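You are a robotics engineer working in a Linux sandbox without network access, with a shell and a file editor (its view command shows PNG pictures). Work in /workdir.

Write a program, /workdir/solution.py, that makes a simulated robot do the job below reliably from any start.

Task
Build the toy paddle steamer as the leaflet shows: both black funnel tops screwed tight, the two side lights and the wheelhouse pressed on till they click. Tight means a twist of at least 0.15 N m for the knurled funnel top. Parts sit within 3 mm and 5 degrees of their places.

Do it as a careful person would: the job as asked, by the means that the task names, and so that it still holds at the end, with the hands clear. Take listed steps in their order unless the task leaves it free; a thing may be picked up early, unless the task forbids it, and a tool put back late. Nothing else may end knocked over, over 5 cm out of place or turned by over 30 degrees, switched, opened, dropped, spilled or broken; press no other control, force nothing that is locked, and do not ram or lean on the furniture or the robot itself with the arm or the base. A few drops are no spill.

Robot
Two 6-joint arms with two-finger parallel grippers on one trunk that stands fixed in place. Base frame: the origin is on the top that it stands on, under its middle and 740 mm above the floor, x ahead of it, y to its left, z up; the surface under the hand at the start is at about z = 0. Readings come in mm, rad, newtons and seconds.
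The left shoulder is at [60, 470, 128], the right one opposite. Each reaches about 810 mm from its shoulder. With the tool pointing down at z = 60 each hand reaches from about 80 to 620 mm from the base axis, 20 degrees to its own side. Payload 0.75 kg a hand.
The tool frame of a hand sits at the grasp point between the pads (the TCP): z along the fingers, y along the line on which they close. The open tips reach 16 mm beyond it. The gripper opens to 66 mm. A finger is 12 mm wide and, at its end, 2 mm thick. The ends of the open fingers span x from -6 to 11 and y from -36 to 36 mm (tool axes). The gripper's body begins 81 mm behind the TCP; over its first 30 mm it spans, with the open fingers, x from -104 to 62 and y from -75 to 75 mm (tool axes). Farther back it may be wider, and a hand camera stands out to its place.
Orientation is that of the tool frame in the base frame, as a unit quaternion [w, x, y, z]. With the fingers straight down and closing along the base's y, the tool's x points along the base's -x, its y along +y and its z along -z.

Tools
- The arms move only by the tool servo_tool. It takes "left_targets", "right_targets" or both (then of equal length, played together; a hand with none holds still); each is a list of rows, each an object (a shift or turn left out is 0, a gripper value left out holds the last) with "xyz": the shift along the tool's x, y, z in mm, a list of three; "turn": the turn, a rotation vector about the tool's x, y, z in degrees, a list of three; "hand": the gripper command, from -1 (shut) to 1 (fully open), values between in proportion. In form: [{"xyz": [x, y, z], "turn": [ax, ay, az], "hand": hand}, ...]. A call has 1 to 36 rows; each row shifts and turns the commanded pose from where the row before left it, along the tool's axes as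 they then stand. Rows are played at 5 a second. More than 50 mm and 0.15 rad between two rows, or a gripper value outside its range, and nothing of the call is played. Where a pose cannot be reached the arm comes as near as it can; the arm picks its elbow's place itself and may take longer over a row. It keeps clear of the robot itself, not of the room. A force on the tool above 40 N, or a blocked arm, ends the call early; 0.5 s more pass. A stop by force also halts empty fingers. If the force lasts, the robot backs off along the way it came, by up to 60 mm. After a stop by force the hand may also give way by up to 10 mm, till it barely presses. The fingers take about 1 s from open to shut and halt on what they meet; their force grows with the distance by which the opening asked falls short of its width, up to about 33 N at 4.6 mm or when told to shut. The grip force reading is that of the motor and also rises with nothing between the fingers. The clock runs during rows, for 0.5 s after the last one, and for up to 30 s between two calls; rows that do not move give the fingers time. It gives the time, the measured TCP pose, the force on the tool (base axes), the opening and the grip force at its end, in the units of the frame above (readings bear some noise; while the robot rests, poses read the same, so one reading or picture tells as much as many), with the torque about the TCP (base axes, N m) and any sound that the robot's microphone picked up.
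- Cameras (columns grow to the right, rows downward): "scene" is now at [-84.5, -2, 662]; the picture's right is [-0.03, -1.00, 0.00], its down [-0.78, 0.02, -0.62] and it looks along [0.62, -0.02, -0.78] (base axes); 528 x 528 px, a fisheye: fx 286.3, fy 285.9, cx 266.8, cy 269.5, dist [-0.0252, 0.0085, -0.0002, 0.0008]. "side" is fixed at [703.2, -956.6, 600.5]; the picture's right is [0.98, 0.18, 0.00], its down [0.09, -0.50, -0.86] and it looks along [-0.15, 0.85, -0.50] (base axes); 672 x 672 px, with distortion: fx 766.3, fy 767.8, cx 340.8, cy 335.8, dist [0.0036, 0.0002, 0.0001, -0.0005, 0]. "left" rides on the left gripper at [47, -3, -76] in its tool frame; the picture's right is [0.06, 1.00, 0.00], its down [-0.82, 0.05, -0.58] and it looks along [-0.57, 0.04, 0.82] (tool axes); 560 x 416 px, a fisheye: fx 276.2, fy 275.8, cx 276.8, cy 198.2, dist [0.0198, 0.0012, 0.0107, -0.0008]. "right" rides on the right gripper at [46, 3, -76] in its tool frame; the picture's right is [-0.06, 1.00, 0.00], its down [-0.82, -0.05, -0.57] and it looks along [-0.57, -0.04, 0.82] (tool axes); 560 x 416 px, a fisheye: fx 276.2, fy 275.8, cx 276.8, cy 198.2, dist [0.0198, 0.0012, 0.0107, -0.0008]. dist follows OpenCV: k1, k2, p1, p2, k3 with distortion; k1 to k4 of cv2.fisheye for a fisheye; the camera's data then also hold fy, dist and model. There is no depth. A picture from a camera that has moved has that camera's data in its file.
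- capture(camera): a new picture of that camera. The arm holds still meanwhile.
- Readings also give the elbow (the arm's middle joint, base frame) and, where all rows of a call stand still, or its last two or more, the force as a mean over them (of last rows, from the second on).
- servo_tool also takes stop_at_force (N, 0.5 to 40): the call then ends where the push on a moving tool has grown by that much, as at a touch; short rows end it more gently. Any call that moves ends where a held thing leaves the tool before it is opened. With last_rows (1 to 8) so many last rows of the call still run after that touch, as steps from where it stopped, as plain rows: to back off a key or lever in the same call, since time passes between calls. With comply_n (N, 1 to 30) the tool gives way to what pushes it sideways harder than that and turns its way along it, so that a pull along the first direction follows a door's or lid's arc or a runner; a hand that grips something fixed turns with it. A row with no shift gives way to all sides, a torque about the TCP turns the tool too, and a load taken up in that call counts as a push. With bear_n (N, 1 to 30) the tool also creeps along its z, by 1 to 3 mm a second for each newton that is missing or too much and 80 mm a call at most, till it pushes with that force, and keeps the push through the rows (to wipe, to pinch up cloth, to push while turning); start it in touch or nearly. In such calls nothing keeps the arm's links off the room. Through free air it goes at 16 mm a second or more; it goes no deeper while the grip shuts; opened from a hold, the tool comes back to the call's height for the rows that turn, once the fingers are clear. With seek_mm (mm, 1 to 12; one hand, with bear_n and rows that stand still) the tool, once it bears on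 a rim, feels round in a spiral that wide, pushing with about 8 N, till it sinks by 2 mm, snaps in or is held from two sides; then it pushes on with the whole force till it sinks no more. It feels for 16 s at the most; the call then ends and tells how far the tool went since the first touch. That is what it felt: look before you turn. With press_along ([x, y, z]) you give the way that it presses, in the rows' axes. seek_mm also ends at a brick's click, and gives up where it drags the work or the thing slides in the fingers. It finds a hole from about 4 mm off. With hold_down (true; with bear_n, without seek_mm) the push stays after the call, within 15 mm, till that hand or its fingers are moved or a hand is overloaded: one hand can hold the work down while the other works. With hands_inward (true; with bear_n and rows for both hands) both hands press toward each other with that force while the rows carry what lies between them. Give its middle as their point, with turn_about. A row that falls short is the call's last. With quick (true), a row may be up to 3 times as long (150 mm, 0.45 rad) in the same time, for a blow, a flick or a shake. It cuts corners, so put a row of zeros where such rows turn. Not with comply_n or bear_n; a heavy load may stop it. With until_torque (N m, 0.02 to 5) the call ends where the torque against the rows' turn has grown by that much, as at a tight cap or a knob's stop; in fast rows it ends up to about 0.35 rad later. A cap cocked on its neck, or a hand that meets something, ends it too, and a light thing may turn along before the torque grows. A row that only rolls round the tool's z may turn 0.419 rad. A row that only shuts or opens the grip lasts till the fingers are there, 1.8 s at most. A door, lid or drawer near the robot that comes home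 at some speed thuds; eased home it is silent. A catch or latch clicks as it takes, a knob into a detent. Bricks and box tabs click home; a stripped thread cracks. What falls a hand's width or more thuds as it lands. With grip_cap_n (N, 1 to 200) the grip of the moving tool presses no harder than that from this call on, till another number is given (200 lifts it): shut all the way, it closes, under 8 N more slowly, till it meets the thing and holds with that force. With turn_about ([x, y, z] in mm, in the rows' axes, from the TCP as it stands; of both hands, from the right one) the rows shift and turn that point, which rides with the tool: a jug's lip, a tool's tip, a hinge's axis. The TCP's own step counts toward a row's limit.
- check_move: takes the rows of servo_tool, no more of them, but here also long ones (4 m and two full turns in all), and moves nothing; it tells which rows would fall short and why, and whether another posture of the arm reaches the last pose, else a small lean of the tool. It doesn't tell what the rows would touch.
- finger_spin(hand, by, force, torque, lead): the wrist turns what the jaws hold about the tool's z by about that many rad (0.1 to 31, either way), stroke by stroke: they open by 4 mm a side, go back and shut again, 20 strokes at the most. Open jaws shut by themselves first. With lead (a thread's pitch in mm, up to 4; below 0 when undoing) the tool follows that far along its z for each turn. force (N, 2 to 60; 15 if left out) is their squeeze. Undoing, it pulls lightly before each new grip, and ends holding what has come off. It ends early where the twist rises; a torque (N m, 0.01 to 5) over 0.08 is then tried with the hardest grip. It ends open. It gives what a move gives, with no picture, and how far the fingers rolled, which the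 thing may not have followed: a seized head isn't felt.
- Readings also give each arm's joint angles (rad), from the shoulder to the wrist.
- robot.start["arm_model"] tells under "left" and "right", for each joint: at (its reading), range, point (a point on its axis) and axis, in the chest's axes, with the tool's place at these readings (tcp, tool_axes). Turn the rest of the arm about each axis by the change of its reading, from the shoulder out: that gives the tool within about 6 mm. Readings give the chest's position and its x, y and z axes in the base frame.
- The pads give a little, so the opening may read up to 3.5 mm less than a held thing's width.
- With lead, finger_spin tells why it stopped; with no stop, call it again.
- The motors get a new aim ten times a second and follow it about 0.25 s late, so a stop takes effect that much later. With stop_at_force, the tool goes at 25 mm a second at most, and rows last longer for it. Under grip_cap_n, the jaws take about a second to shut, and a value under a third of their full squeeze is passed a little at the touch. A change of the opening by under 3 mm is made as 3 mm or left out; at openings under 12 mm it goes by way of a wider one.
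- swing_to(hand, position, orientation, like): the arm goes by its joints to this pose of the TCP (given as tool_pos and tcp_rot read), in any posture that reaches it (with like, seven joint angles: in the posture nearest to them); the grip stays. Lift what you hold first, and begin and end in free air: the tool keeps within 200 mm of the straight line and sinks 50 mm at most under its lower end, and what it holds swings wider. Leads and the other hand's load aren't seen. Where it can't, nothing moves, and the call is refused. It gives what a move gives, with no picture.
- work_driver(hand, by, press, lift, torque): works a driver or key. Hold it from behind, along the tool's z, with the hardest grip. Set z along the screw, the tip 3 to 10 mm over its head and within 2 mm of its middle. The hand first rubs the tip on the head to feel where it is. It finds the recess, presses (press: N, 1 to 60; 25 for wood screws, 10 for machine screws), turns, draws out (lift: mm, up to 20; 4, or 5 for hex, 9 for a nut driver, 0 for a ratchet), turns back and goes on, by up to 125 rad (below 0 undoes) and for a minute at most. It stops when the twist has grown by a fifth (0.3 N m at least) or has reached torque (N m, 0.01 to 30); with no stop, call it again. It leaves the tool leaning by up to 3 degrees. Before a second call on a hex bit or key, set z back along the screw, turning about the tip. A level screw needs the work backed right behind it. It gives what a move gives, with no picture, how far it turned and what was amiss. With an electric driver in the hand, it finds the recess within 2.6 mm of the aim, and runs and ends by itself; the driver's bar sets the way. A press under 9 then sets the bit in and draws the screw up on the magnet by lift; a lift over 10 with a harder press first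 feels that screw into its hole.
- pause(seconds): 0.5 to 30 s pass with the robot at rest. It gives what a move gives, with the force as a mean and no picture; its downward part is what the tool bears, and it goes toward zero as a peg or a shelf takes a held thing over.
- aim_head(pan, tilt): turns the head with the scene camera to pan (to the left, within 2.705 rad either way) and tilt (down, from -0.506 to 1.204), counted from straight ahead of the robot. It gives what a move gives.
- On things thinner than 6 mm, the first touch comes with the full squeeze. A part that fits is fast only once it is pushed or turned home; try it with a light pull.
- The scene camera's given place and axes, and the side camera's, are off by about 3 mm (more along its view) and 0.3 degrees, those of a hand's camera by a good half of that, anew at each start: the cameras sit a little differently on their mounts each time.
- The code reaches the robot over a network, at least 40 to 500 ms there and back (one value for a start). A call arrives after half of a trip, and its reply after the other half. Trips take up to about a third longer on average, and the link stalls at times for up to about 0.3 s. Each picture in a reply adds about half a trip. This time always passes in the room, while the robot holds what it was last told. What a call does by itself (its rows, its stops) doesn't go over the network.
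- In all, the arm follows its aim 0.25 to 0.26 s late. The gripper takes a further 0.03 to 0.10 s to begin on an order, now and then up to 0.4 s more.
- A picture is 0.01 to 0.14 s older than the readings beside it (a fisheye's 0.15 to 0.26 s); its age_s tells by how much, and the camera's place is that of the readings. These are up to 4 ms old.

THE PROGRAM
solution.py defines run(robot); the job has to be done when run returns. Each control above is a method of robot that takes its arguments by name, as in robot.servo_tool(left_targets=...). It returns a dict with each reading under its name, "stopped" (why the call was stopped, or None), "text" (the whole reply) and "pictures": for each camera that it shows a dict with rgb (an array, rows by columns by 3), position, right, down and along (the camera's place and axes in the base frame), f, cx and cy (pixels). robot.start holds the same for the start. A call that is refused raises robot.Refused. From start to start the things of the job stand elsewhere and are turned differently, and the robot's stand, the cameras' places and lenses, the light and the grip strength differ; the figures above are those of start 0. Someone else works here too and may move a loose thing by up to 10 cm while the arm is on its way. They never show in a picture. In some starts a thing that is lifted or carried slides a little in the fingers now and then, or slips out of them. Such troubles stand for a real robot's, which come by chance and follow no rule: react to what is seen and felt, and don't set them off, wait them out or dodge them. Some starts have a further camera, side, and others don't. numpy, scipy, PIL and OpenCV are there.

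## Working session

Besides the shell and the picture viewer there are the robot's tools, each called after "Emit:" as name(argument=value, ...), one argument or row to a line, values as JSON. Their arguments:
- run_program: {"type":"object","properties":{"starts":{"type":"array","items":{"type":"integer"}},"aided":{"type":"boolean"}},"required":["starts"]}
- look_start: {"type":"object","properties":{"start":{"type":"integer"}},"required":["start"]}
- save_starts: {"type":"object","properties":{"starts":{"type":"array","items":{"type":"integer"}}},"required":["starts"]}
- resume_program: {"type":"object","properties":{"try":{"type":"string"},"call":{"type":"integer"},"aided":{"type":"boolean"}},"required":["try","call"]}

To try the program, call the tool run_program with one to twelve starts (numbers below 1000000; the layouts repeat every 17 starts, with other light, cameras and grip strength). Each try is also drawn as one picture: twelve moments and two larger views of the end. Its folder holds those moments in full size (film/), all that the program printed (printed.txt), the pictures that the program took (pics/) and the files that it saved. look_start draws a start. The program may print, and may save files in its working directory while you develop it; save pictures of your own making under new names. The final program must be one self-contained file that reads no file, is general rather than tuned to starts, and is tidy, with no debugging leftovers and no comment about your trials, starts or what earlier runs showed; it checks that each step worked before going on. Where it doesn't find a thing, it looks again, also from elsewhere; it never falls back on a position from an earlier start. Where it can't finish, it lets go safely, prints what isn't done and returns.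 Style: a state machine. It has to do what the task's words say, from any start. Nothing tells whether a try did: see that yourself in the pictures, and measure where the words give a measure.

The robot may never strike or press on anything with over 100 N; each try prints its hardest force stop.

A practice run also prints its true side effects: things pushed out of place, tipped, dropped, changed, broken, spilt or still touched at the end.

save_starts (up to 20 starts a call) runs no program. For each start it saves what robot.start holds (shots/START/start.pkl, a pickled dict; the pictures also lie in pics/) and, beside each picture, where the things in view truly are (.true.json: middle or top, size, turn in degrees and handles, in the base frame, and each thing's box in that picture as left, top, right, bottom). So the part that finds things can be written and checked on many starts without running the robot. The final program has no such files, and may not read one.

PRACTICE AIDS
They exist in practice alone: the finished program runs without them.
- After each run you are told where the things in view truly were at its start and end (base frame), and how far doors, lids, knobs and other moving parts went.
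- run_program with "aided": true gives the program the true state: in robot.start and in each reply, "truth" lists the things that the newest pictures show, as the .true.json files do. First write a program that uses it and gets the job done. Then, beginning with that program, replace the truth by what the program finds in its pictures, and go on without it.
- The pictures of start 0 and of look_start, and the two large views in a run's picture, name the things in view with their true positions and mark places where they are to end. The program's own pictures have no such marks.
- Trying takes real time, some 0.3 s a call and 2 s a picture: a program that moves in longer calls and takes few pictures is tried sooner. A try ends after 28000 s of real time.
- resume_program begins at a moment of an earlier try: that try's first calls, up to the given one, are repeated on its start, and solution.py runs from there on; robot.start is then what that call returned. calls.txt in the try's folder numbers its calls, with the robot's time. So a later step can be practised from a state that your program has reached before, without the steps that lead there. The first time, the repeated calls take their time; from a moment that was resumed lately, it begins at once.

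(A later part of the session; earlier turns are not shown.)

```bash
cd /workdir; cat src/e_parts.py src/f_belief.py src/g_arm.py
```

```text
# ---------------------------------------------------------------------------
# The toy's parts (x toward the bow, z up), how they rest and how to hold them
# ---------------------------------------------------------------------------

DOWN = turn(1, np.pi)
SPINS = turn(2, rad(np.arange(0, 360, 15)))
HALF_TURNS = turn(2, np.array([0, np.pi]))
NO_TURN = np.eye(4)[None]
PAD_MIDDLE = 3.0


class Kind:
    """A sort of thing: its shape, the patches of paint that give it away, and its grips.

    A patch is {paint: (x, z, area)}. A pinch is (x, z, width, dislike); depth is how far
    along the fingers it lies. A thing without spins is round, and with a length it can also
    be held end to end. Rough is how far the shape may be from the real one.
    """

    def __init__(self, shape, patches, pinches=(), depth=13, spins=None, rests=(), rough=0.15, length=0,
                 across=PAD_MIDDLE, hover=45.0):
        self.shape, self.patches, self.rough, self.hover = shape, patches, rough, hover
        self.large = bool(shape.radius > 65)
        self.round = spins is None and bool(pinches)
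        self.same = SPINS if self.round else NO_TURN
        self.rests = [raised(T, -apply(T, shape.points)[:, 2].min()) for T in rests or [np.eye(4)]]
        self.probes = shape.points[np.unique(shape.points // 9, axis=0, return_index=True)[1]]
        if pinches:
            spins = NO_TURN if spins is None else spins
            tilts = rad(np.arange(-140, 141, 10) if self.round else np.arange(-60, 61, 10))
            pinch, spin, tilt = grid(np.arange(len(pinches)), np.arange(len(spins)), tilts)
            x, z, self.widths, self.dislikes = np.array(pinches, float)[pinch].T
            self.grips = pose(np.c_[x, 0 * x, z]) @ spins[spin] @ turn(1, -tilt) @ DOWN
            if length:
                ends = pose((0, 0, length / 2)) @ turn(0, np.array([1, -1]) * np.pi / 2) @ DOWN
                self.grips = np.concatenate([self.grips, ends])
                self.widths, self.dislikes = np.r_[self.widths, length, length], np.r_[self.dislikes, 1, 1]
            self.grips = self.grips @ pose((-across, 0, -depth))

    def landings(self, rest):
        """Tilts from a resting pose at which a thing may be let go, with their costs; it rights itself."""
        if not self.round or rest[2, 2] < 0.5:
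            return [(UPRIGHT, 0.5 * self.round)]
        radius = self.shape.high[0]
        angle = min(0.35, 0.55 * np.arctan2(radius, self.shape.centre[2]))
        return [(UPRIGHT, 0)] + [(raised(turn(1, side * angle), radius * np.sin(angle)), 0.8) for side in (-1, 1)]


UPRIGHT, LYING, INVERTED = np.eye(4), turn(1, np.pi / 2), turn(1, np.pi)
ROD_X, ROD_TOP, TRAY_FLOOR = 28, 134.5, 4
ROD_HOLES = [(-ROD_X, 0, 4.9, HOLE), (ROD_X, 0, 4.9, HOLE)]
BOILER_HOLE = (0, 0, 14.7, HOLE)


def hull_shape():
    plan = np.array(mirrored([(-88, 50), (75, 50), (95, 48), (117, 42.7), (140, 33.1), (156, 23.3),
                              (165, 16.3), (174.8, 0)]))
    inset = np.c_[np.where(plan[:, 0] > 150, 1, -1 * (plan[:, 0] < 0)), np.sign(plan[:, 1])]
    solids = [prism(plan, 20.4, 33, BLUE, BOILER_HOLE, (57, 40, 9.3, RED), (57, -40, 9.3, GREEN)),
              prism(plan - inset, 0, 30, RED)]
    for side in (-1, 1):
        fork = (side * 28.4, side * 41.3)
        solids += [box((-144, -88), fork, (6.5, 24.5), RED), box((-144, -134.5), fork, (24.5, 37), RED),
                   box((-123, -88), fork, (24.5, 32.5), RED), rod(3.1, 33, 42, STEEL, 57, side * 40),
                   Lathe([(0, 33, STEEL), (4.55, 33, STEEL), (4.55, 123, STEEL), (4, 124, STEEL),
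                          (4, ROD_TOP - 1, STEEL), (3, ROD_TOP, STEEL), (0, ROD_TOP, STEEL)], side * ROD_X, 0, 3)]
    return Shape(*solids)


def deck_shape():
    plan = mirrored([(-82.2, 29.2), (110, 29.2), (124, 27.9), (135, 23.8), (147, 16.6), (154, 9.8), (158.8, 0)])
    socket = Lathe([(0, 8, TAN), (7.6, 8, TAN), (7.6, 27.4, TAN), (4.3, 27.4, TAN), (0, 27.4, HOLE)], 139.3)
    return Shape(prism(plan, 0, 8, TAN, BOILER_HOLE, *ROD_HOLES), socket,
                 rod(3, 8, 15.7, TAN, -69), rod(3, 8, 15.7, TAN, 108))


def tray_shape(x, y, *fittings):
    walls = [box((12 - x, x - 12), (side * y, side * (y - 3)), (1, 13.1), TEAL, spacing=7) for side in (-1, 1)]
    walls += [box((side * x, side * (x - 3)), (12 - y, y - 12), (1, 13.1), TEAL, spacing=7) for side in (-1, 1)]
    return Shape(prism(rounded(-x, x, y, 12), 0, TRAY_FLOOR, TEAL, spacing=7), *walls, *fittings)


def lathe(*profile, spacing=2.0):
    return Shape(Lathe(profile, spacing=spacing))


def flat_pinches(places, middle, z, width):
    return [(x, z, width, ((x - middle) / 45) ** 2) for x in places]


def light_kind(paint):
    shape = lathe((0, 0, HOLE), (3.5, 0, HOLE), (7.9, 0, paint), (7.9, 15, paint), (5.8, 21.7, paint),
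                  (0, 22.8, paint), spacing=1.5)
    return Kind(shape, {paint: (0, 11, 300)}, [(0, 10, 16, 0)], rests=[UPRIGHT, LYING], length=22.8)


def figure_kind(paint, cap):
    shape = lathe((0, 0, paint), (9.25, 0, paint), (9.25, 14.4, paint), (7.2, 24, paint), (8, 26.5, SKIN),
                  (8, 32, SKIN), (8.4, 32.1, WHITE), (cap, 37.5, WHITE), (0, 37.5, WHITE))
    return Kind(shape, {paint: (0, 11, 280)}, [(0, 13, 18.5, 0), (0, 33, 16.5, 1.5)], rests=[UPRIGHT, LYING])


def mast_shape():
    pole = Lathe([(0, 0, WHITE), (4, 0, WHITE), (4, 45.5, WHITE), (8.8, 45.5, BLUE), (8.8, 57.7, BLUE),
                  (4, 57.7, BLUE), (4, 99, WHITE), (3, 100, WHITE), (0, 100, WHITE)])
    flag = [(x, y, z) for x, z in ((-3, 78), (-3, 96), (-28, 87)) for y in (-0.5, 0.5)]
    return Shape(pole, Block(flag, RED, spacing=2))


HULL = Kind(hull_shape(), {BLUE: (30, 32, 20000)},
            [(x, z, 9.1, z / 80 + 3 * (x < 0)) for x in (-ROD_X, ROD_X) for z in (52, 97, 132.5)], 8, SPINS)
BOILER = Kind(lathe((0, 0, GREY), (13.8, 0, GREY), (13.8, 35.5, GREY), (10.8, 41, GREY), (6.1, 41, GREY),
                    (0, 41, ORANGE)), {ORANGE: (0, 41, 115), GREY: (0, 21, 950)}, [(0, 31, 28, 0)], rests=[UPRIGHT, LYING])
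WHEEL = Kind(Shape(rod(23.2, -24.7, 24.7, YELLOW, spacing=3), rod(4.1, 24.7, 41, WHITE), rod(4.1, -41, -24.7, WHITE)),
             {YELLOW: (0, 0, 2200)}, [(0, 0, 46, 0)], depth=3, rests=[LYING], rough=0.3)
WHEEL.same = np.concatenate([SPINS, INVERTED @ SPINS])
DECK = Kind(deck_shape(), {TAN: (35, 7, 11000)}, flat_pinches(range(-60, 106, 15), 35, 3.5, 58.4), 15, HALF_TURNS)
CABIN = Kind(Shape(prism(rounded(-46.2, 88.1, 23.2, 6), 0, 34, WHITE, BOILER_HOLE, *ROD_HOLES)),
             {WHITE: (23, 25, 6500)}, flat_pinches(range(-30, 76, 15), 25, 22, 46.4), 13, HALF_TURNS)
ROOF = Kind(Shape(prism(rounded(-52, 94.1, 28, 7.7), 0, 7.2, BLUE, *ROD_HOLES), rod(3.8, 7.2, 17.3, BLUE, 72)),
            {BLUE: (21, 6, 7500)}, flat_pinches(range(-30, 76, 15), 21, 3.0, 56), 15, HALF_TURNS)
FUNNEL = Kind(lathe((0, 0, HOLE), (5, 0, HOLE), (11.8, 0, YELLOW), (11.8, 39, YELLOW), (10.8, 40, YELLOW),
                    (5, 40, YELLOW), (0, 40, HOLE)),
              {YELLOW: (0, 20, 800)}, [(0, 24, 23.6, 0)], rests=[UPRIGHT, LYING])
TOP = Kind(lathe((0, 0, BLACK), (14.25, 0, BLACK), (14.25, 14.5, BLACK), (13.2, 15.5, BLACK), (0, 15.5, BLACK)),
           {BLACK: (0, 8, 720)}, [(0, 8, 28.5, 0)], depth=11, rests=[UPRIGHT, LYING], across=0, hover=30)
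HOUSE = Kind(lathe((0, 0, PALE), (16.4, 0, PALE), (16.4, 11.7, PALE), (16.4, 21.6, BLACK), (16.4, 24.2, PALE),
                   (17.4, 24.2, RED), (17.4, 25.4, RED), (8.3, 29, RED), (0, 29.8, RED)),
             {RED: (0, 27, 780)}, [(0, 12, 32.8, 0)], rests=[UPRIGHT, LYING])
RING = Kind(lathe(*[(12.7 + 4.5 * np.sin(a), 4.5 - 4.5 * np.cos(a), ORANGE) for a in np.linspace(0, 2 * np.pi, 17)]),
            {ORANGE: (0, 4.5, 650)}, [(0, 3.5, 34, 0)], depth=15)
MAST = Kind(mast_shape(), {BLUE: (0, 52, 250)}, [(0, 51, 17.6, 0), (0, 70, 8, 1.5)], spins=SPINS)
SMALL_TRAY = Kind(tray_shape(130.3, 100.2, rod(9, 4, 24, TEAL, -92, 60)), {TEAL: (0, 5, 42000)}, rough=3)
BIG_TRAY = Kind(tray_shape(145, 133.2), {TEAL: (0, 5, 50000)}, rough=3)
EASEL = Kind(Shape(box((0, 188), (-210, 210), (0, 2), PALE, spacing=8),
                   Block([(x + t, y, z) for x, z in ((188, 0), (44, 260)) for t in (0, 3) for y in (-210, 210)],
                         PALE, spacing=8)), {PALE: (70, 2, 55000)}, rough=3)
BIN = Kind(Shape(Block([(x, y, 0) for x, y in rounded(-119, 119, 77, 20)]
                       + [(x, y, 60) for x, y in rounded(-135, 135, 106, 25)], BLUE, spacing=8),
                 box((-115, 115), (-85, 85), (55, 72), UNSEEN, spacing=30)), {BLUE: (0, 35, 35000)}, rough=5)
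TRAYS = (SMALL_TRAY, BIG_TRAY)
FURNITURE = TRAYS + (EASEL, BIN)

THINGS = {
    "hull": HULL, "big tray": BIG_TRAY, "small tray": SMALL_TRAY, "easel": EASEL, "first bin": BIN, "second bin": BIN,
    "boiler": BOILER, "paddle wheel": WHEEL, "deck": DECK, "cabin": CABIN, "roof": ROOF,
    "green light": light_kind(GREEN), "red light": light_kind(RED), "aft funnel": FUNNEL, "fore funnel": FUNNEL,
    "aft top": TOP, "fore top": TOP, "wheelhouse": HOUSE, "sailor": figure_kind(GREEN, 6.6),
    "captain": figure_kind(BLUE, 8.3), "life ring": RING, "mast": MAST,
}


class Step:
    """One step of the leaflet: a part's seat on another, and how far it slides down to get there.

    Drop is how much of that way it may go on its own where the fingers cannot follow.
    """

    def __init__(self, part, base, place, slide, fastening=None, drop=0, axes=UPRIGHT):
        self.part, self.base, self.seat = part, base, pose(place) @ axes
        self.slide, self.fastening, self.drop = slide, fastening, drop
        self.care = 6 if fastening else 1


PRESSED, SCREWED = "pressed", "screwed"
HULL_STEPS = [
    Step("boiler", "hull", (0, 0, 20.4), 12.6, drop=8),
    Step("paddle wheel", "hull", (-128.2, 0, 29), 30, axes=turn(0, np.pi / 2)),
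    Step("green light", "hull", (57, -40, 33), 9, PRESSED),
    Step("red light", "hull", (57, 40, 33), 9, PRESSED),
    Step("deck", "hull", (0, 0, 33.6), ROD_TOP - 33.6, drop=8),
    Step("cabin", "hull", (0, 0, 41.7), ROD_TOP - 41.7),
    Step("roof", "hull", (0, 0, 76.2), ROD_TOP - 76.2, drop=4),
]
TOPSIDE_STEPS = [
    Step("aft funnel", "hull", (-ROD_X, 0, 83.5), ROD_TOP - 83.5),
    Step("fore funnel", "hull", (ROD_X, 0, 83.5), ROD_TOP - 83.5),
    Step("aft top", "hull", (-ROD_X, 0, 123.5), ROD_TOP - 123.5, SCREWED),
    Step("fore top", "hull", (ROD_X, 0, 123.5), ROD_TOP - 123.5, SCREWED),
    Step("wheelhouse", "roof", (72, 0, 7.2), 10.1, PRESSED),
    Step("sailor", "deck", (-69, 0, 8), 7.7),
    Step("captain", "deck", (108, 0, 8), 7.7),
    Step("life ring", "deck", (139.3, 0, 8), 19.4, drop=12),
    Step("mast", "deck", (139.3, 0, 8), 19.4),
]
STEPS = HULL_STEPS + TOPSIDE_STEPS


# ---------------------------------------------------------------------------
# Belief: one Kalman filter over the arms' errors, the cameras and all things
# ---------------------------------------------------------------------------

class Belief:
    """The joint uncertainty of all frames; each frame keeps its own best guess."""

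    def __init__(self):
        self.frames = []
        self.cov = np.zeros((0, 0))

    def enrol(self, frame):
        self.frames.append(frame)
        self.cov = np.pad(self.cov, (0, 6))
        return slice(len(self.cov) - 6, len(self.cov))

    def relative(self, thing, camera):
        """How the errors move a thing, about its own origin, in a camera's axes."""
        about = twist_map(thing.pose()[:3, 3], camera.pose()[:3, :3])
        return np.linalg.solve(about, thing.slope() - camera.slope())

    def learn(self, slope, noise, weight, pull):
        """Takes in a measurement of slope @ errors, given as information matrix and vector.

        A large correction leaves a little doubt behind, as the slopes hold only nearby.
        """
        shared = self.cov @ slope.T
        gain = shared @ np.linalg.inv(np.eye(len(slope)) + weight @ (slope @ shared + noise))
        self.cov -= gain @ weight @ shared.T
        self.cov = (self.cov + self.cov.T) / 2
        change = gain @ pull
        self.cov += np.diag((0.06 * change) ** 2)
        for frame in self.frames:
            frame.nudge(change[frame.span])


class Frame:
    """An uncertain pose, relative to a parent frame or to the robot's base."""

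    def __init__(self, belief, parent=None, local=np.eye(4), sigma=0.0):
        self.belief, self.span = belief, belief.enrol(self)
        self.put(parent, local, sigma)

    def put(self, parent, local, sigma, axes=np.eye(3)):
        self.parent, self.local = parent, local
        self.belief.cov[self.span] = self.belief.cov[:, self.span] = 0
        self.loosen(sigma, axes)

    def loosen(self, sigma, axes=np.eye(3)):
        root = twist_map(np.zeros(3), axes) * sigma
        self.belief.cov[self.span, self.span] += root @ root.T

    def pose(self):
        return self.local if self.parent is None else self.parent.pose() @ self.local

    def rides_on(self, other):
        return self.parent is not None and (self.parent is other or self.parent.rides_on(other))

    def slope(self):
        """How the errors move this frame, as a twist about the base origin."""
        above = np.eye(4) if self.parent is None else self.parent.pose()
        slope = np.zeros((6, len(self.belief.cov))) if self.parent is None else self.parent.slope()
        slope[:, self.span] = self.own_slope(above)
        return slope

    def own_slope(self, above):
        return twist_map(apply(above, self.local[:3, 3]), above[:3, :3])

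    def nudge(self, change):
        self.local = nudged(self.local, change)


class Thing(Frame):
    def __init__(self, belief, name, kind):
        super().__init__(belief)
        self.name, self.kind = name, kind
        self.found, self.trust = False, 0.0

    def placed(self):
        return self.kind.shape, self.pose()

    def jolt(self):
        """How far a knock may shift it: on its floor, on the boat, or between the fingers."""
        if self.parent is None:
            return resting_sigmas(self.kind, self.local, 4) / (1, 1, 1, 1, 1, 3)
        return sigmas(2, 0.05) if isinstance(self.parent, Thing) else sigmas((3, 0.2, 3), (0.03, 0.2, 0.03))


def sigmas(shift, angle):
    return np.r_[np.broadcast_to(shift, 3), np.broadcast_to(angle, 3)].astype(float)


def resting_sigmas(kind, T, shift):
    """How far a thing that rests on a floor may be from a guess."""
    yaw = 0.001 if kind.round and abs(T[2, 2]) > 0.7 else 0.12 if kind.large else 0.3
    if kind in (DECK, ROOF):
        return sigmas((shift, shift, 5), (0.06, 0.06, yaw))
    if kind.round:
        return sigmas((shift, shift, 0.6), (0.02, 0.02, yaw))
    return sigmas((shift, shift, 0.3), (0.003, 0.003, yaw))


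# ---------------------------------------------------------------------------
# The arms: kinematics, bulk, and what is known of their errors
# ---------------------------------------------------------------------------

UPPER_ARM, FOREARM, HAND = np.array([59.5, 0, 300]), 300.0, 199.8
LOWEST = np.array([-2.2, -1.7, 0.45, -2.9, 0.3, -2.9])
HIGHEST = np.array([2.2, 1.17, 2.9, 2.9, 2.08, 2.9])
STIFFNESS = np.array([43, 265, 227, 10.4, 90, 10.4]) * 1000
WANDER = sigmas(0.5, 0.0018)
FULL_OPENING = 66.0
TIP = np.array([PAD_MIDDLE, 0, 16])


def chain(q):
    """The frames of the six joints and of the tool, from the shoulder."""
    frames, T = [], np.eye(4)
    links = [(0, 0, 0), (0, 0, 0), UPPER_ARM, (0, 0, FOREARM), (0, 0, 0), (0, 0, 0)]
    for joint, (axis, link) in enumerate(zip((2, 1, 1, 2, 1, 2), links)):
        T = T @ pose(link) @ turn(axis, q[..., joint])
        frames.append(T)
    return frames + [T @ pose((0, 0, HAND))]


def joint_twists(frames):
    """Each joint's motion as a twist about the origin, one column for each."""
    axes = np.array([T[:3, axis] for T, axis in zip(frames, (2, 1, 1, 2, 1, 2))])
    return np.hstack([np.cross([T[:3, 3] for T in frames[:6]], axes), axes]).T


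def solve(T):
    """Joint angles for tool poses given from the shoulder; the elbow is straight where they are too far."""
    wrist = T[..., :3, 3] - HAND * T[..., :3, 2]
    upper, crook = norm(UPPER_ARM), np.arctan2(UPPER_ARM[0], UPPER_ARM[2])
    bend = np.arccos(np.clip(((wrist ** 2).sum(-1) - upper ** 2 - FOREARM ** 2) / (2 * upper * FOREARM), -1, 1))
    swivel = heading(wrist)
    shoulder = (np.arctan2(np.hypot(wrist[..., 0], wrist[..., 1]), wrist[..., 2]) - crook
                - np.arctan2(FOREARM * np.sin(bend), upper + FOREARM * np.cos(bend)))
    M = turn(1, -shoulder - bend - crook) @ turn(2, -swivel) @ T
    return np.stack([swivel, shoulder, bend + crook, np.arctan2(M[..., 1, 2], M[..., 0, 2]),
                     np.arccos(np.clip(M[..., 2, 2], -1, 1)), np.arctan2(M[..., 2, 1], -M[..., 2, 0])], -1)


# A finger's sections: (z, least x, most x, inner y, outer y), with y counted from the opening.
FINGER = np.array([(16, -1.6, 8.6, 0, 0.1), (-14, -12.7, 14.2, 3.1, 14.5), (-40, -22.3, 19.1, 5.7, 27),
                   (-46, -27.5, 27, 6.6, 28.5), (-81, -22, 25, 8, 28.5)])
HAND_BOXES = [((-25, 22), (-75, 75), (-108, -81)), ((-38, 18), (-30, 30), (-170, -87)),
              ((-22, 22), (-32, 32), (-222, -170)), ((-114, -61), (-23, 23), (-139, -93)),
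              ((-65, -35), (-12, 12), (-135, -112)), ((42, 62), (-10, 10), (-94, -74)),
              ((20, 50), (-10, 10), (-110, -88))]


def finger_blocks(side, opening, tip_paint, margin):
    corners = [[(x, side * (y + opening / 2), row[0]) for x in row[1:3] for y in row[3:]] for row in FINGER]
    return [Block(corners[0] + corners[1], tip_paint, margin=margin, spacing=1),
            Block(corners[1] + corners[2], UNSEEN, margin=margin, spacing=20),
            Block(corners[2] + corners[3] + corners[4], UNSEEN, margin=2 * margin, spacing=20)]


def hand_balls():
    """Balls (x, y, z, radius, side) that cover the hand; a side of +1 or -1 moves with that finger."""
    balls = []
    for z in (15.4, 11, 5, -2, -10, -19, -29, -40, -52, -68):
        low, high, inner, outer = (np.interp(-z, -FINGER[:, 0], FINGER[:, k]) for k in range(1, 5))
        radius = max(1, (outer - inner) / 2)
        for x in np.linspace(low + radius, high - radius, 2 if z > 6 else 3):
            balls += [(x, side * (inner + radius), z - max(0, z + radius - 16), radius, side) for side in (-1, 1)]
    for spans in HAND_BOXES:
        half = min(14, *((high - low) / 2 for low, high in spans))
        steps = [np.linspace(low + half, high - half, int((high - low) / (1.7 * half) + 0.3)) for low, high in spans]
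        balls += [(*centre, 1.2 * half, 0) for centre in zip(*grid(*steps))]
    return np.array(balls)


BALLS = hand_balls()
PALM = Shape(*(box(*spans, UNSEEN, spacing=30) for spans in HAND_BOXES))
FINGERS = {side: Shape(*finger_blocks(side, 0, UNSEEN, 0.6)) for side in (-1, 1)}
OPEN_FINGERS = Shape(*finger_blocks(-1, FULL_OPENING, BLACK, 0), *finger_blocks(1, FULL_OPENING, BLACK, 0))
LINK = Shape(rod(36, -30, 320, UNSEEN, spacing=30))
UPPER_BALLS = np.array([(0, 0, z, 24) for z in range(80, 241, 32)] + [(5, 0, 290, 50), (55, 0, 300, 55)], float)
FORE_BALLS = np.array([(0, 0, z, 36) for z in (60, 100, 140, 180, 220, 260, 300)], float)
LINK_RADII = np.r_[UPPER_BALLS[:, 3], FORE_BALLS[:, 3]] + 8


def hand_centres(opening):
    """The balls' centres in the tool's frame, for one opening or for many."""
    return BALLS[:, :3] + np.multiply.outer(opening, np.outer(BALLS[:, 4], [0, 0.5, 0]))


class Joints(Frame):
    """The tool's pose from the shoulder: joint angles as read, plus unknown offsets."""

    def __init__(self, belief, base):
        super().__init__(belief, base, sigma=np.array([0.025, 0.025, 0.03, 0.05, 0.05, 0.05]))
        self.read, self.offset = np.zeros(6), np.zeros(6)

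    def own_slope(self, above):
        return joint_twists([above @ T for T in chain(self.read + self.offset)])

    def nudge(self, change):
        self.offset = self.offset + change
        self.local = chain(self.read + self.offset)[6]


class Arm:
    """Where an arm, its tool and its camera truly are; angles are counted as the motors read them."""

    def __init__(self, belief, name, start):
        self.name, self.side = name, 1 if name == "left" else -1
        self.shoulder = pose((60, 470 * self.side, 128))
        self.base = Frame(belief, None, self.shoulder, sigmas(5, 0.01))
        self.joints = Joints(belief, self.base)
        self.tool = Frame(belief, self.joints, sigma=WANDER)
        mount = inverse(self.read_pose(start)) @ camera_pose(start["pictures"][name])
        self.camera = Frame(belief, self.tool, mount, sigmas(2, 0.005))
        self.mount = mount
        self.held, self.calibrated = None, False
        self.note(start)

    def read_pose(self, reply):
        w, x, y, z = reply[self.name + "_tcp_rot"]
        return pose(reply[self.name + "_tool_pos"], Rotation.from_quat([x, y, z, w]).as_matrix())

    def note(self, reply):
        self.width, self.readings = reply[self.name + "_width"], reply[self.name + "_joint angles"]
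        self.note_pose(self.read_pose(reply))

    def note_pose(self, read_pose):
        """Takes a new reading; what the arm's model misses is forgotten as the posture changes."""
        q = solve(inverse(self.shoulder) @ read_pose)
        kept = np.exp(-(norm(q - self.joints.read) / 0.5) ** 1.3)
        self.joints.read = q
        self.joints.nudge(0)
        tool, cov = self.tool, self.tool.belief.cov
        tool.local = nudged(np.eye(4), kept * difference(tool.local, np.eye(4)))
        cov[tool.span] *= kept
        cov[:, tool.span] *= kept
        tool.loosen(WANDER * np.sqrt(1 - kept ** 2))

    @property
    def q(self):
        return self.joints.read

    def angles(self, T):
        """The readings at which the tool truly has these poses."""
        return solve(inverse(self.base.local) @ T @ inverse(self.tool.local)) - self.joints.offset

    def frames(self, q):
        """The true frames of the upper arm, the forearm and the tool at these readings."""
        frames = chain(q + self.joints.offset)
        return [self.base.local @ T for T in (frames[1], frames[2], frames[6] @ self.tool.local)]

    def link_centres(self, q):
        upper, fore, _ = self.frames(q)
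        return np.concatenate([apply(upper, UPPER_BALLS[:, :3]), apply(fore, FORE_BALLS[:, :3])], -2)

    def leeway(self, q):
        """How far these postures are from the nearest end of a joint, or from a straight elbow."""
        return np.minimum(np.minimum(q - LOWEST, HIGHEST - q).min(-1), q[..., 2] + self.joints.offset[2] - 0.4)

    def placed(self):
        upper, fore, tool = self.frames(self.q)
        return [(LINK, upper), (LINK, fore), (PALM, tool)] + [
            (shape, tool @ pose((0, side * self.width / 2, 0))) for side, shape in FINGERS.items()]
```

```bash
cd /workdir; cat src/h_see.py src/i_world.py
```

```text
# ---------------------------------------------------------------------------
# Seeing: fitting the things' shapes to a picture
# ---------------------------------------------------------------------------

HARD_TO_FIT = [kind.shape for kind in FURNITURE + (HULL,)]
FEWEST_EDGES = 12


class Fit:
    """The pose near a guess at which a shape best fits a picture.

    The body lists that shape and what rides on it, each with its pose on the first.
    Twists are about the shape's origin, in the camera's axes; cov says how far to search.
    """

    def __init__(self, picture, camera, body, guess, others, cov, prior=None):
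        self.picture, self.camera, self.body, self.others = picture, camera, body, others
        self.guess = inverse(camera) @ guess
        self.twist, self.score, self.count = np.zeros(6), 0.0, 0
        self.outline = self.trace(2.5)
        blur = self.blur(self.outline, cov) if len(self.outline) >= FEWEST_EDGES else 0
        if blur > 1.5:
            self.search(cov)
            self.outline = self.trace(2.5)
        if len(self.outline) >= FEWEST_EDGES:
            self.refine(cov if prior is None else prior, min(blur, self.size() / 4))

    def pose(self):
        return self.camera @ nudged(self.guess, self.twist)

    def trace(self, spacing):
        placed = [(shape, self.pose() @ T) for shape, T in self.body]
        return Outline(self.picture, self.camera, placed + self.others, spacing)

    def size(self):
        return np.sqrt(self.outline.pixels.var(0).sum())

    def slopes(self, outline):
        slopes = outline.slopes()
        return np.hstack([slopes, np.cross(outline.seen_at - self.guess[:3, 3] - self.twist[:3], slopes)])

    def blur(self, outline, cov):
        """How many pixels the edges may be off."""
        slopes = self.slopes(outline)
        return np.sqrt(np.percentile(((slopes @ cov) * slopes).sum(1), 80))

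    def search(self, cov):
        """Narrows a cloud of poses down to those that have the right paints beside the edges."""
        random = np.random.default_rng(0)
        size = self.size()
        outline = self.trace(size / 6) if size > 20 else self.outline
        weight, mean = np.linalg.inv(cov), np.zeros(6)
        for _ in range(9 if len(outline) else 0):
            blur = self.blur(outline, cov)
            if blur < 0.9:
                break
            count = int(np.clip(100 + 900 * blur / size, 150, 900))
            twists = mean + random.standard_normal((count, 6)) @ np.linalg.cholesky(cov).T
            pixels = self.picture.project(apply(nudged(self.guess, twists), outline.points))
            side = max(1.8, min(0.6 * blur, 0.25 * size, 9))
            score = outline.agreement(pixels, side).mean(1) - 0.002 * ((twists @ weight) * twists).sum(1)
            best = twists[np.argsort(score)[-14:]]
            mean, cov = best.mean(0), np.cov(best.T) + 0.06 * cov
        self.twist = mean

    def refine(self, cov, blur):
        """Draws the outline onto the picture's edges, allowing for a shape that looks a little fat or thin."""
        prior = np.pad(np.linalg.inv(cov), (0, 1))
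        prior[6, 6] = 0.3 ** -2
        state = np.r_[self.twist, 0]
        for reach in [reach for reach in (10, 7, 5) if reach < blur] + [4, 3, 2, 2]:
            outline = self.outline
            offsets, sure, lit = outline.measure(reach)
            slopes = np.c_[self.slopes(outline), outline.own[0] * 1.0 - outline.own[1]]
            wanted = offsets + slopes[:, :6] @ state[:6]
            for _ in range(2):
                misfit = wanted - slopes @ state
                weighted = slopes.T * sure / (1 + (misfit / (0.45 * reach)) ** 2) ** 2 / max(0.7, reach / 5) ** 2
                weight, pull = weighted @ slopes, weighted @ wanted
                state = np.linalg.solve(weight + prior, pull)
            self.twist = state[:6]
            outline.move(nudged(self.guess, self.twist))
        self.misfit, self.sure = wanted - slopes @ state, sure
        self.count = lit.sum()
        self.score = (sure * np.exp(-0.5 * self.misfit ** 2)).sum() / max(self.count, 1)
        fat = weight[:6, 6] / (weight[6, 6] + prior[6, 6])
        self.weight, self.pull = weight[:6, :6] - np.outer(fat, weight[6, :6]), pull[:6] - fat * pull[6]

    @property
    def good(self):
        return self.score > (0.27 if self.body[0][0] in HARD_TO_FIT else 0.36) + 2.5 / max(self.count, 1)


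class View:
    """A picture, the frame of the camera that took it, and what can be learnt from the two."""

    def __init__(self, world, camera, picture):
        self.world, self.camera, self.picture = world, camera, picture
        self.fits = {}
        u, v = np.meshgrid(np.arange(2, picture.width, 4), np.arange(2, picture.height, 4))
        pixels, eye = np.c_[u.ravel(), v.ravel()], camera.pose()
        hits = Hits(world.arm_shapes(), eye[:3, 3], picture.rays(pixels) @ eye[:3, :3].T)
        covered = ((hits.body >= 0) | ~picture.inside(pixels, 3)).reshape(u.shape)
        self.covered = cv2.resize(cv2.dilate(np.uint8(covered), np.ones((3, 3), np.uint8)),
                                  (picture.width, picture.height), interpolation=cv2.INTER_NEAREST)

    def around(self, thing):
        """All that may hide a thing or lie behind it."""
        return self.world.placed(*self.world.family(thing)) + self.world.arm_shapes()

    def size(self, thing):
        """Roughly how many pixels across a thing shows; 0 if it is out of view."""
        points = apply(inverse(self.camera.pose()) @ thing.pose(), thing.kind.probes)
        pixels = self.picture.project(points)
        pixels = pixels[self.picture.inside(pixels)]
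        return np.sqrt(pixels.var(0).sum()) if len(pixels) > 3 else 0

    def learn(self, frame, body, others, rough, cov=None, jolt=None):
        """Fits a body that rides on the frame, and learns from it if the fit is good.

        A rough shape misleads most about its distance. A poor fit is tried again as if after a jolt.
        """
        belief = self.world.belief
        slope = belief.relative(frame, self.camera)
        shape, camera = body[0][0], self.camera.pose()
        sight = apply(inverse(camera) @ frame.pose(), shape.centre)
        blur = rough + norm(sight) / 2000
        noise = np.diag(sigmas(blur, blur / max(shape.radius, 40)) ** 2)
        noise[:3, :3] += np.outer(sight, sight) * (5 * rough / shape.radius) ** 2
        prior = slope @ belief.cov @ slope.T + noise
        fit = Fit(self.picture, camera, body, frame.pose(), others, 2 * prior if cov is None else cov, prior)
        if jolt is not None and fit.score < 0.55 and fit.count > 30:
            root = slope[:, frame.span] * jolt
            prior = prior + root @ root.T
            jolted = Fit(self.picture, camera, body, frame.pose(), others, 2 * prior, prior)
            if jolted.good and jolted.score > fit.score + 0.07 and jolted.count > 0.6 * fit.count:
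                frame.loosen(jolt)
                fit = jolted
        if fit.good:
            belief.learn(slope, noise, fit.weight, fit.pull)
        return fit

    def follow(self, thing, cov=None):
        jolt = None if thing.kind in FURNITURE else thing.jolt()
        fit = self.learn(thing, self.world.body(thing), self.around(thing), thing.kind.rough, cov, jolt)
        self.fits[thing] = fit
        if self.near(fit):
            thing.trust += 0.5 * (fit.score - thing.trust)
        return fit.good

    def calibrate(self, arm):
        """Finds how the camera sits on its mount, from the open fingers."""
        arm.calibrated = self.learn(arm.tool, [(OPEN_FINGERS, np.eye(4))], [], 0.1).good

    def follow_all(self, things):
        sizes = {thing: self.size(thing) for thing in things if thing.found}
        for thing in sorted(sizes, key=lambda thing: (thing.kind in FURNITURE, -sizes[thing])):
            if sizes[thing] > 7:
                self.follow(thing)

    def take_stock(self, arm):
        """Follows what is known, gives up on what is plainly gone, and looks for what is missing."""
        things = [thing for thing in self.world.things.values() if thing.kind not in (EASEL, BIN)]
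        known = [thing for thing in self.world.known() if thing in things]
        self.follow_all(known)
        if self.lost():
            arm.tool.loosen(sigmas(4, 0.02))
            self.follow_all([thing for thing in known if not self.saw(thing)])
        for thing in known:
            if self.missed(thing) and thing.parent is None and thing.kind not in FURNITURE:
                (self.hunt if thing is self.world.hull else self.reconsider)(thing)
                thing.found = not self.gone(thing)
        if not all(thing.found for thing in things):
            self.discover([thing for thing in things if not thing.found or thing.parent is None and thing.trust < 0.68
                           and thing.kind not in FURNITURE + (HULL,)])

    def lost(self):
        """Whether most of what should show is missed, so that the camera is not where it is believed to be."""
        things = [thing for thing, fit in self.fits.items() if thing.kind not in FURNITURE and self.near(fit)]
        return sum(map(self.missed, things)) > max(1, sum(map(self.saw, things)))

    @staticmethod
    def near(fit):
        """Whether a fit was made from near, and not at the picture's blurred rim."""
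        return fit.count > 22 and norm(fit.guess[:3, 3]) < min(380, 1.5 * fit.guess[2, 3])

    def gone(self, thing):
        """Whether a thing's place is in plain view, without the thing."""
        return self.fits[thing].score < 0.22 and self.near(self.fits[thing])

    def reconsider(self, thing):
        """Finds a thing afresh from its patch of paint, in case it rests otherwise than was thought."""
        kind, eye = thing.kind, self.camera.pose()[:3, 3]
        thing.found = False
        patches = [(paint, count, rays) for paint in kind.patches for count, rays, _ in self.blobs(paint)
                   if (Hits([thing.placed()], eye, rays).body == 0).mean() > 0.3]
        thing.found = True
        rivals = [self.try_pose(thing, T, 2 + 0.1 * kind.shape.radius) for patch in patches for T in self.guesses(kind, *patch)]
        best = max([fit for fit in rivals if fit.good and self.fits_in(thing, fit.pose())],
                   key=lambda fit: fit.score, default=None)
        better = best is not None and best.score > self.try_pose(thing, thing.pose(), 1.5).score + 0.05
        if better:
            self.adopt(thing, best.pose())
        return better

    def hunt(self, thing):
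        """Looks all round its last place for a large thing that may have been pushed or turned."""
        T = thing.pose()
        for reach, turns in ((0, (0, -0.25, 0.25, -0.5, 0.5)), (45, (0, -0.4, 0.4)), (90, (0, -0.4, 0.4))):
            places = np.unique((reach * turn(2, np.arange(8) * np.pi / 4)[:, :3, 0]).round(), axis=0)
            fits = [self.try_pose(thing, nudged(T, np.r_[place, 0, 0, yaw]), 20) for place in places for yaw in turns]
            best = max(fits, key=lambda fit: fit.score * (fit.count > 80))
            if best.count > 80 and best.score > 0.5:
                self.adopt(thing, station_poses(station(best.pose())))
                return

    def saw(self, thing):
        return thing in self.fits and self.fits[thing].good

    def missed(self, thing):
        """Whether a thing should have shown well, but is not where it is believed to be."""
        return thing in self.fits and self.fits[thing].count > 22 and not self.fits[thing].good

    def blobs(self, paint):
        """Patches of a paint that nothing known accounts for, the largest first.

        Each comes as its pixel count, some of its rays, and whether it is in whole view.
        """
        mask = np.uint8(paint_matches(self.picture.rgb, [paint])[paint] > 0.5)
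        mask = cv2.morphologyEx(mask, cv2.MORPH_OPEN, np.ones((2, 2), np.uint8))
        if paint == TEAL:
            mask = cv2.morphologyEx(mask, cv2.MORPH_CLOSE, np.ones((15, 15), np.uint8))
        _, labels, stats, _ = cv2.connectedComponentsWithStats(mask)
        for label in np.argsort(-stats[1:, 4])[:25] + 1:
            v, u = np.nonzero(labels == label)
            if len(u) < 12:
                break
            sample = np.random.default_rng(0).choice(len(u), min(len(u), 150), replace=False)
            pixels = np.c_[u, v][sample]
            camera = self.camera.pose()
            rays = self.picture.rays(pixels) @ camera[:3, :3].T
            hits = Hits(self.world.placed() + self.world.arm_shapes(), camera[:3, 3], rays)
            known = np.isin(hits.paint, (paint, UNSEEN, HOLE, PALE, STEEL)) | ~self.picture.inside(pixels, 0)
            if known.mean() < 0.6 and rays[~known, 2].max() < -0.25:
                yield len(u) * (1 - known.mean()), rays[~known], not self.covered[v, u].any()

    def guesses(self, kind, paint, count, rays):
        """Poses in which a kind of thing would make such a patch."""
        eye = self.camera.pose()[:3, 3]
        x, z, usual_area = kind.patches[paint]
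        for rest in kind.rests:
            height, floor = apply(rest, (x, 0, z))[2], 0
            for _ in range(3):
                points = eye + rays * ((floor + height - eye[2]) / rays[:, 2:])
                middle = points.mean(0)
                floor = self.world.floor(middle)
            area = count * (norm(middle - eye) / self.picture.focal[0]) ** 2
            if not (0.25 < area / usual_area < 2.4 and on_table(middle)):
                continue
            if kind in FURNITURE:
                near = points[points[:, 0] < np.percentile(points[:, 0], 50)]
                yield pose((middle[0] - x, middle[1], 0))
                yield pose(((points.min(0) + points.max(0)) / 2 - (x, 0, 0)) * (1, 1, 0))
                yield pose((near[:, 0].min() - kind.shape.low[0], near[:, 1].mean(), 0))
                continue
            along = heading(np.linalg.svd(points - middle, full_matrices=False)[2][0])
            turns = 1 if kind.round and abs(rest[2, 2]) > 0.5 else 2 if kind.large else 8
            for yaw in along + np.arange(turns) * 2 * np.pi / turns:
                T = turn(2, yaw) @ rest
                yield pose(middle - apply(T, (x, 0, z))) @ T

    def try_pose(self, thing, T, shift):
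        """Fits a thing that lies somewhere near a pose."""
        to_camera = twist_map(np.zeros(3), self.camera.pose()[:3, :3].T)
        root = to_camera * resting_sigmas(thing.kind, T, shift)
        return Fit(self.picture, self.camera.pose(), self.world.body(thing), T, self.around(thing), root @ root.T)

    def adopt(self, thing, T):
        """Takes a thing to rest at about this pose, and fits it there."""
        thing.put(None, T, resting_sigmas(thing.kind, T, 50))
        root = twist_map(np.zeros(3), self.camera.pose()[:3, :3].T) * sigmas(0.3, 0.003)
        thing.found = self.follow(thing, root @ root.T)

    def discover(self, things):
        """Looks for things that are missing or in doubt, the large ones first.

        A part that is not in whole view is too easily mistaken, and is only marked for another look.
        """
        for large in (True, False):
            for paint in PAINTS:
                wanted = [thing for thing in things if paint in thing.kind.patches and thing.kind.large == large]
                for count, rays, whole in self.blobs(paint) if wanted else ():
                    kinds = {thing.kind: thing for thing in sorted(wanted[::-1], key=lambda thing: -thing.trust * thing.found)
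                             if whole and thing.kind not in FURNITURE + (HULL,) or not thing.found}
                    fits = [(self.try_pose(thing, T, 2 + 0.1 * kind.shape.radius), thing)
                            for kind, thing in kinds.items() for T in self.guesses(kind, paint, count, rays)]
                    fit, thing = max([(fit, thing) for fit, thing in fits if self.convincing(fit, thing, rays)],
                                     key=lambda pair: pair[0].score, default=(None, None))
                    if fit is None or thing.found and fit.score < thing.trust + 0.1:
                        continue
                    if thing.kind in FURNITURE or whole and norm(fit.guess[:3, 3]) < 330 + 4 * thing.kind.shape.radius:
                        self.adopt(thing, fit.pose())
                        thing.trust = fit.score
                    elif not thing.found:
                        thing.put(None, fit.pose(), 0)

    def convincing(self, fit, thing, rays):
        """Whether a fit is good, covers the patch, and leaves the thing outside all others."""
        T = fit.pose()
        covered = (Hits([(thing.kind.shape, T)], fit.camera[:3, 3], rays).body == 0).mean()
        if thing.kind in FURNITURE or not fit.good or covered < 0.7:
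            return thing.kind in FURNITURE and fit.good and covered > 0.55
        least = 0.68 if thing.kind is TOP else 0.42 + 4 / fit.count
        return self.fits_in(thing, T) and (thing.kind.large or fit.score > least)

    def fits_in(self, thing, T):
        """Whether a thing at this pose is outside all others; a tray's thin rim does not count."""
        others = [other.placed() for other in self.world.known(thing) if other.kind not in TRAYS]
        apart = min((norm(apply(T, thing.kind.shape.centre) - apply(S, shape.centre)) for shape, S in others), default=99)
        return apart > 14 and gaps(others, apply(T, thing.kind.probes), 0).min() > -4


def station(T):
    """The x, y and heading of a pose."""
    return np.r_[T[:2, 3], heading(T[:3, 0])]


def station_poses(stations):
    return pose(stations * (1, 1, 0)) @ turn(2, stations[..., 2])


# ---------------------------------------------------------------------------
# The world as the robot knows it
# ---------------------------------------------------------------------------

class World:
    def __init__(self, start):
        self.belief = Belief()
        self.arms = [Arm(self.belief, name, start) for name in ("left", "right")]
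        self.head = Frame(self.belief, sigma=sigmas(3.5, 0.006))
        self.things = {name: Thing(self.belief, name, kind) for name, kind in THINGS.items()}
        self.hull = self.things["hull"]
        self.gains = {}

    def other(self, arm):
        return self.arms[self.arms[0] is arm]

    def known(self, *left_out):
        return [thing for thing in self.things.values()
                if thing.found and thing not in left_out and (self.hull.found or not thing.rides_on(self.hull))]

    def family(self, thing):
        """A thing and all that rides on it."""
        return [thing] + [other for other in self.things.values() if other.found and other.rides_on(thing)]

    def body(self, thing):
        return [(member.kind.shape, inverse(thing.pose()) @ member.pose()) for member in self.family(thing)]

    def placed(self, *left_out):
        return [thing.placed() for thing in self.known(*left_out)]

    def seat(self, step):
        """Where a step's part belongs, even if the part that carries it is not on the boat yet."""
        base = self.things[step.base]
        if base is self.hull or base.rides_on(self.hull):
            return base.pose() @ step.seat
        return self.seat(next(earlier for earlier in STEPS if earlier.part == step.base)) @ step.seat

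    def seated(self, step):
        """Whether a step's part is where it belongs."""
        thing, seat = self.things[step.part], self.seat(step)
        twists = [difference(thing.pose(), seat @ same) for same in thing.kind.same]
        axis = min(between(thing.pose()[:3, 2], (seat @ same)[:3, 2]) for same in thing.kind.same)
        return norm(twists[0][:3]) < 2.5 and axis < 0.07 and min(norm(twist[3:]) for twist in twists) < 0.16

    def likely_place(self, thing):
        """Where a thing was last, or else the middle of the tray for things of its size."""
        if thing.pose()[:3, 3].any():
            return np.r_[apply(thing.pose(), thing.kind.shape.centre)[:2], 15]
        tray = self.things["big tray" if thing.kind.large or thing.kind in (BOILER, WHEEL) else "small tray"]
        return np.r_[tray.pose()[:2, 3], 15] if tray.found and thing is not self.hull else np.array([500.0, 0, 15])

    def arm_shapes(self):
        return [pair for arm in self.arms for pair in arm.placed()]

    def floor(self, place):
        """The height of the table, tray or boat on which something at this place would lie."""
        trays = [thing.placed() for thing in self.known() if thing.kind in TRAYS]
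        boat = [thing.placed() for thing in self.known() if thing in self.family(self.hull)]
        rays = unit(np.array([(x, y, -1000.0) for x in (-7, 0, 7) for y in (-7, 0, 7)]))
        tray, boat = (1000 - np.minimum(Hits(below, np.r_[place[:2], 1000], rays).depth, 1000) for below in (trays, boat))
        return np.median(np.maximum(np.minimum(tray, TRAY_FLOOR), boat))

    def view(self, name, data):
        """Takes in a picture from the head's camera or a hand's."""
        picture = Picture(data)
        arm = next((arm for arm in self.arms if arm.name == name), None)
        if arm:
            arm.note_pose(picture.read_pose @ inverse(arm.mount))
            camera = arm.camera
        else:
            camera = self.head
            camera.put(None, picture.read_pose, sigmas(3.5, 0.006))
        gain, weight = self.gains.get(name, (np.ones(3), 0))
        new_gain, new_weight = picture.cast(camera.pose(), gain)
        self.gains[name] = gain + (new_gain - gain) * new_weight / (weight + new_weight), min(weight + new_weight, 8)
        picture.balance(self.gains[name][0])
        view = View(self, camera, picture)
        if arm and not arm.calibrated and arm.width > FULL_OPENING - 0.5:
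            view.calibrate(arm)
        return view
```

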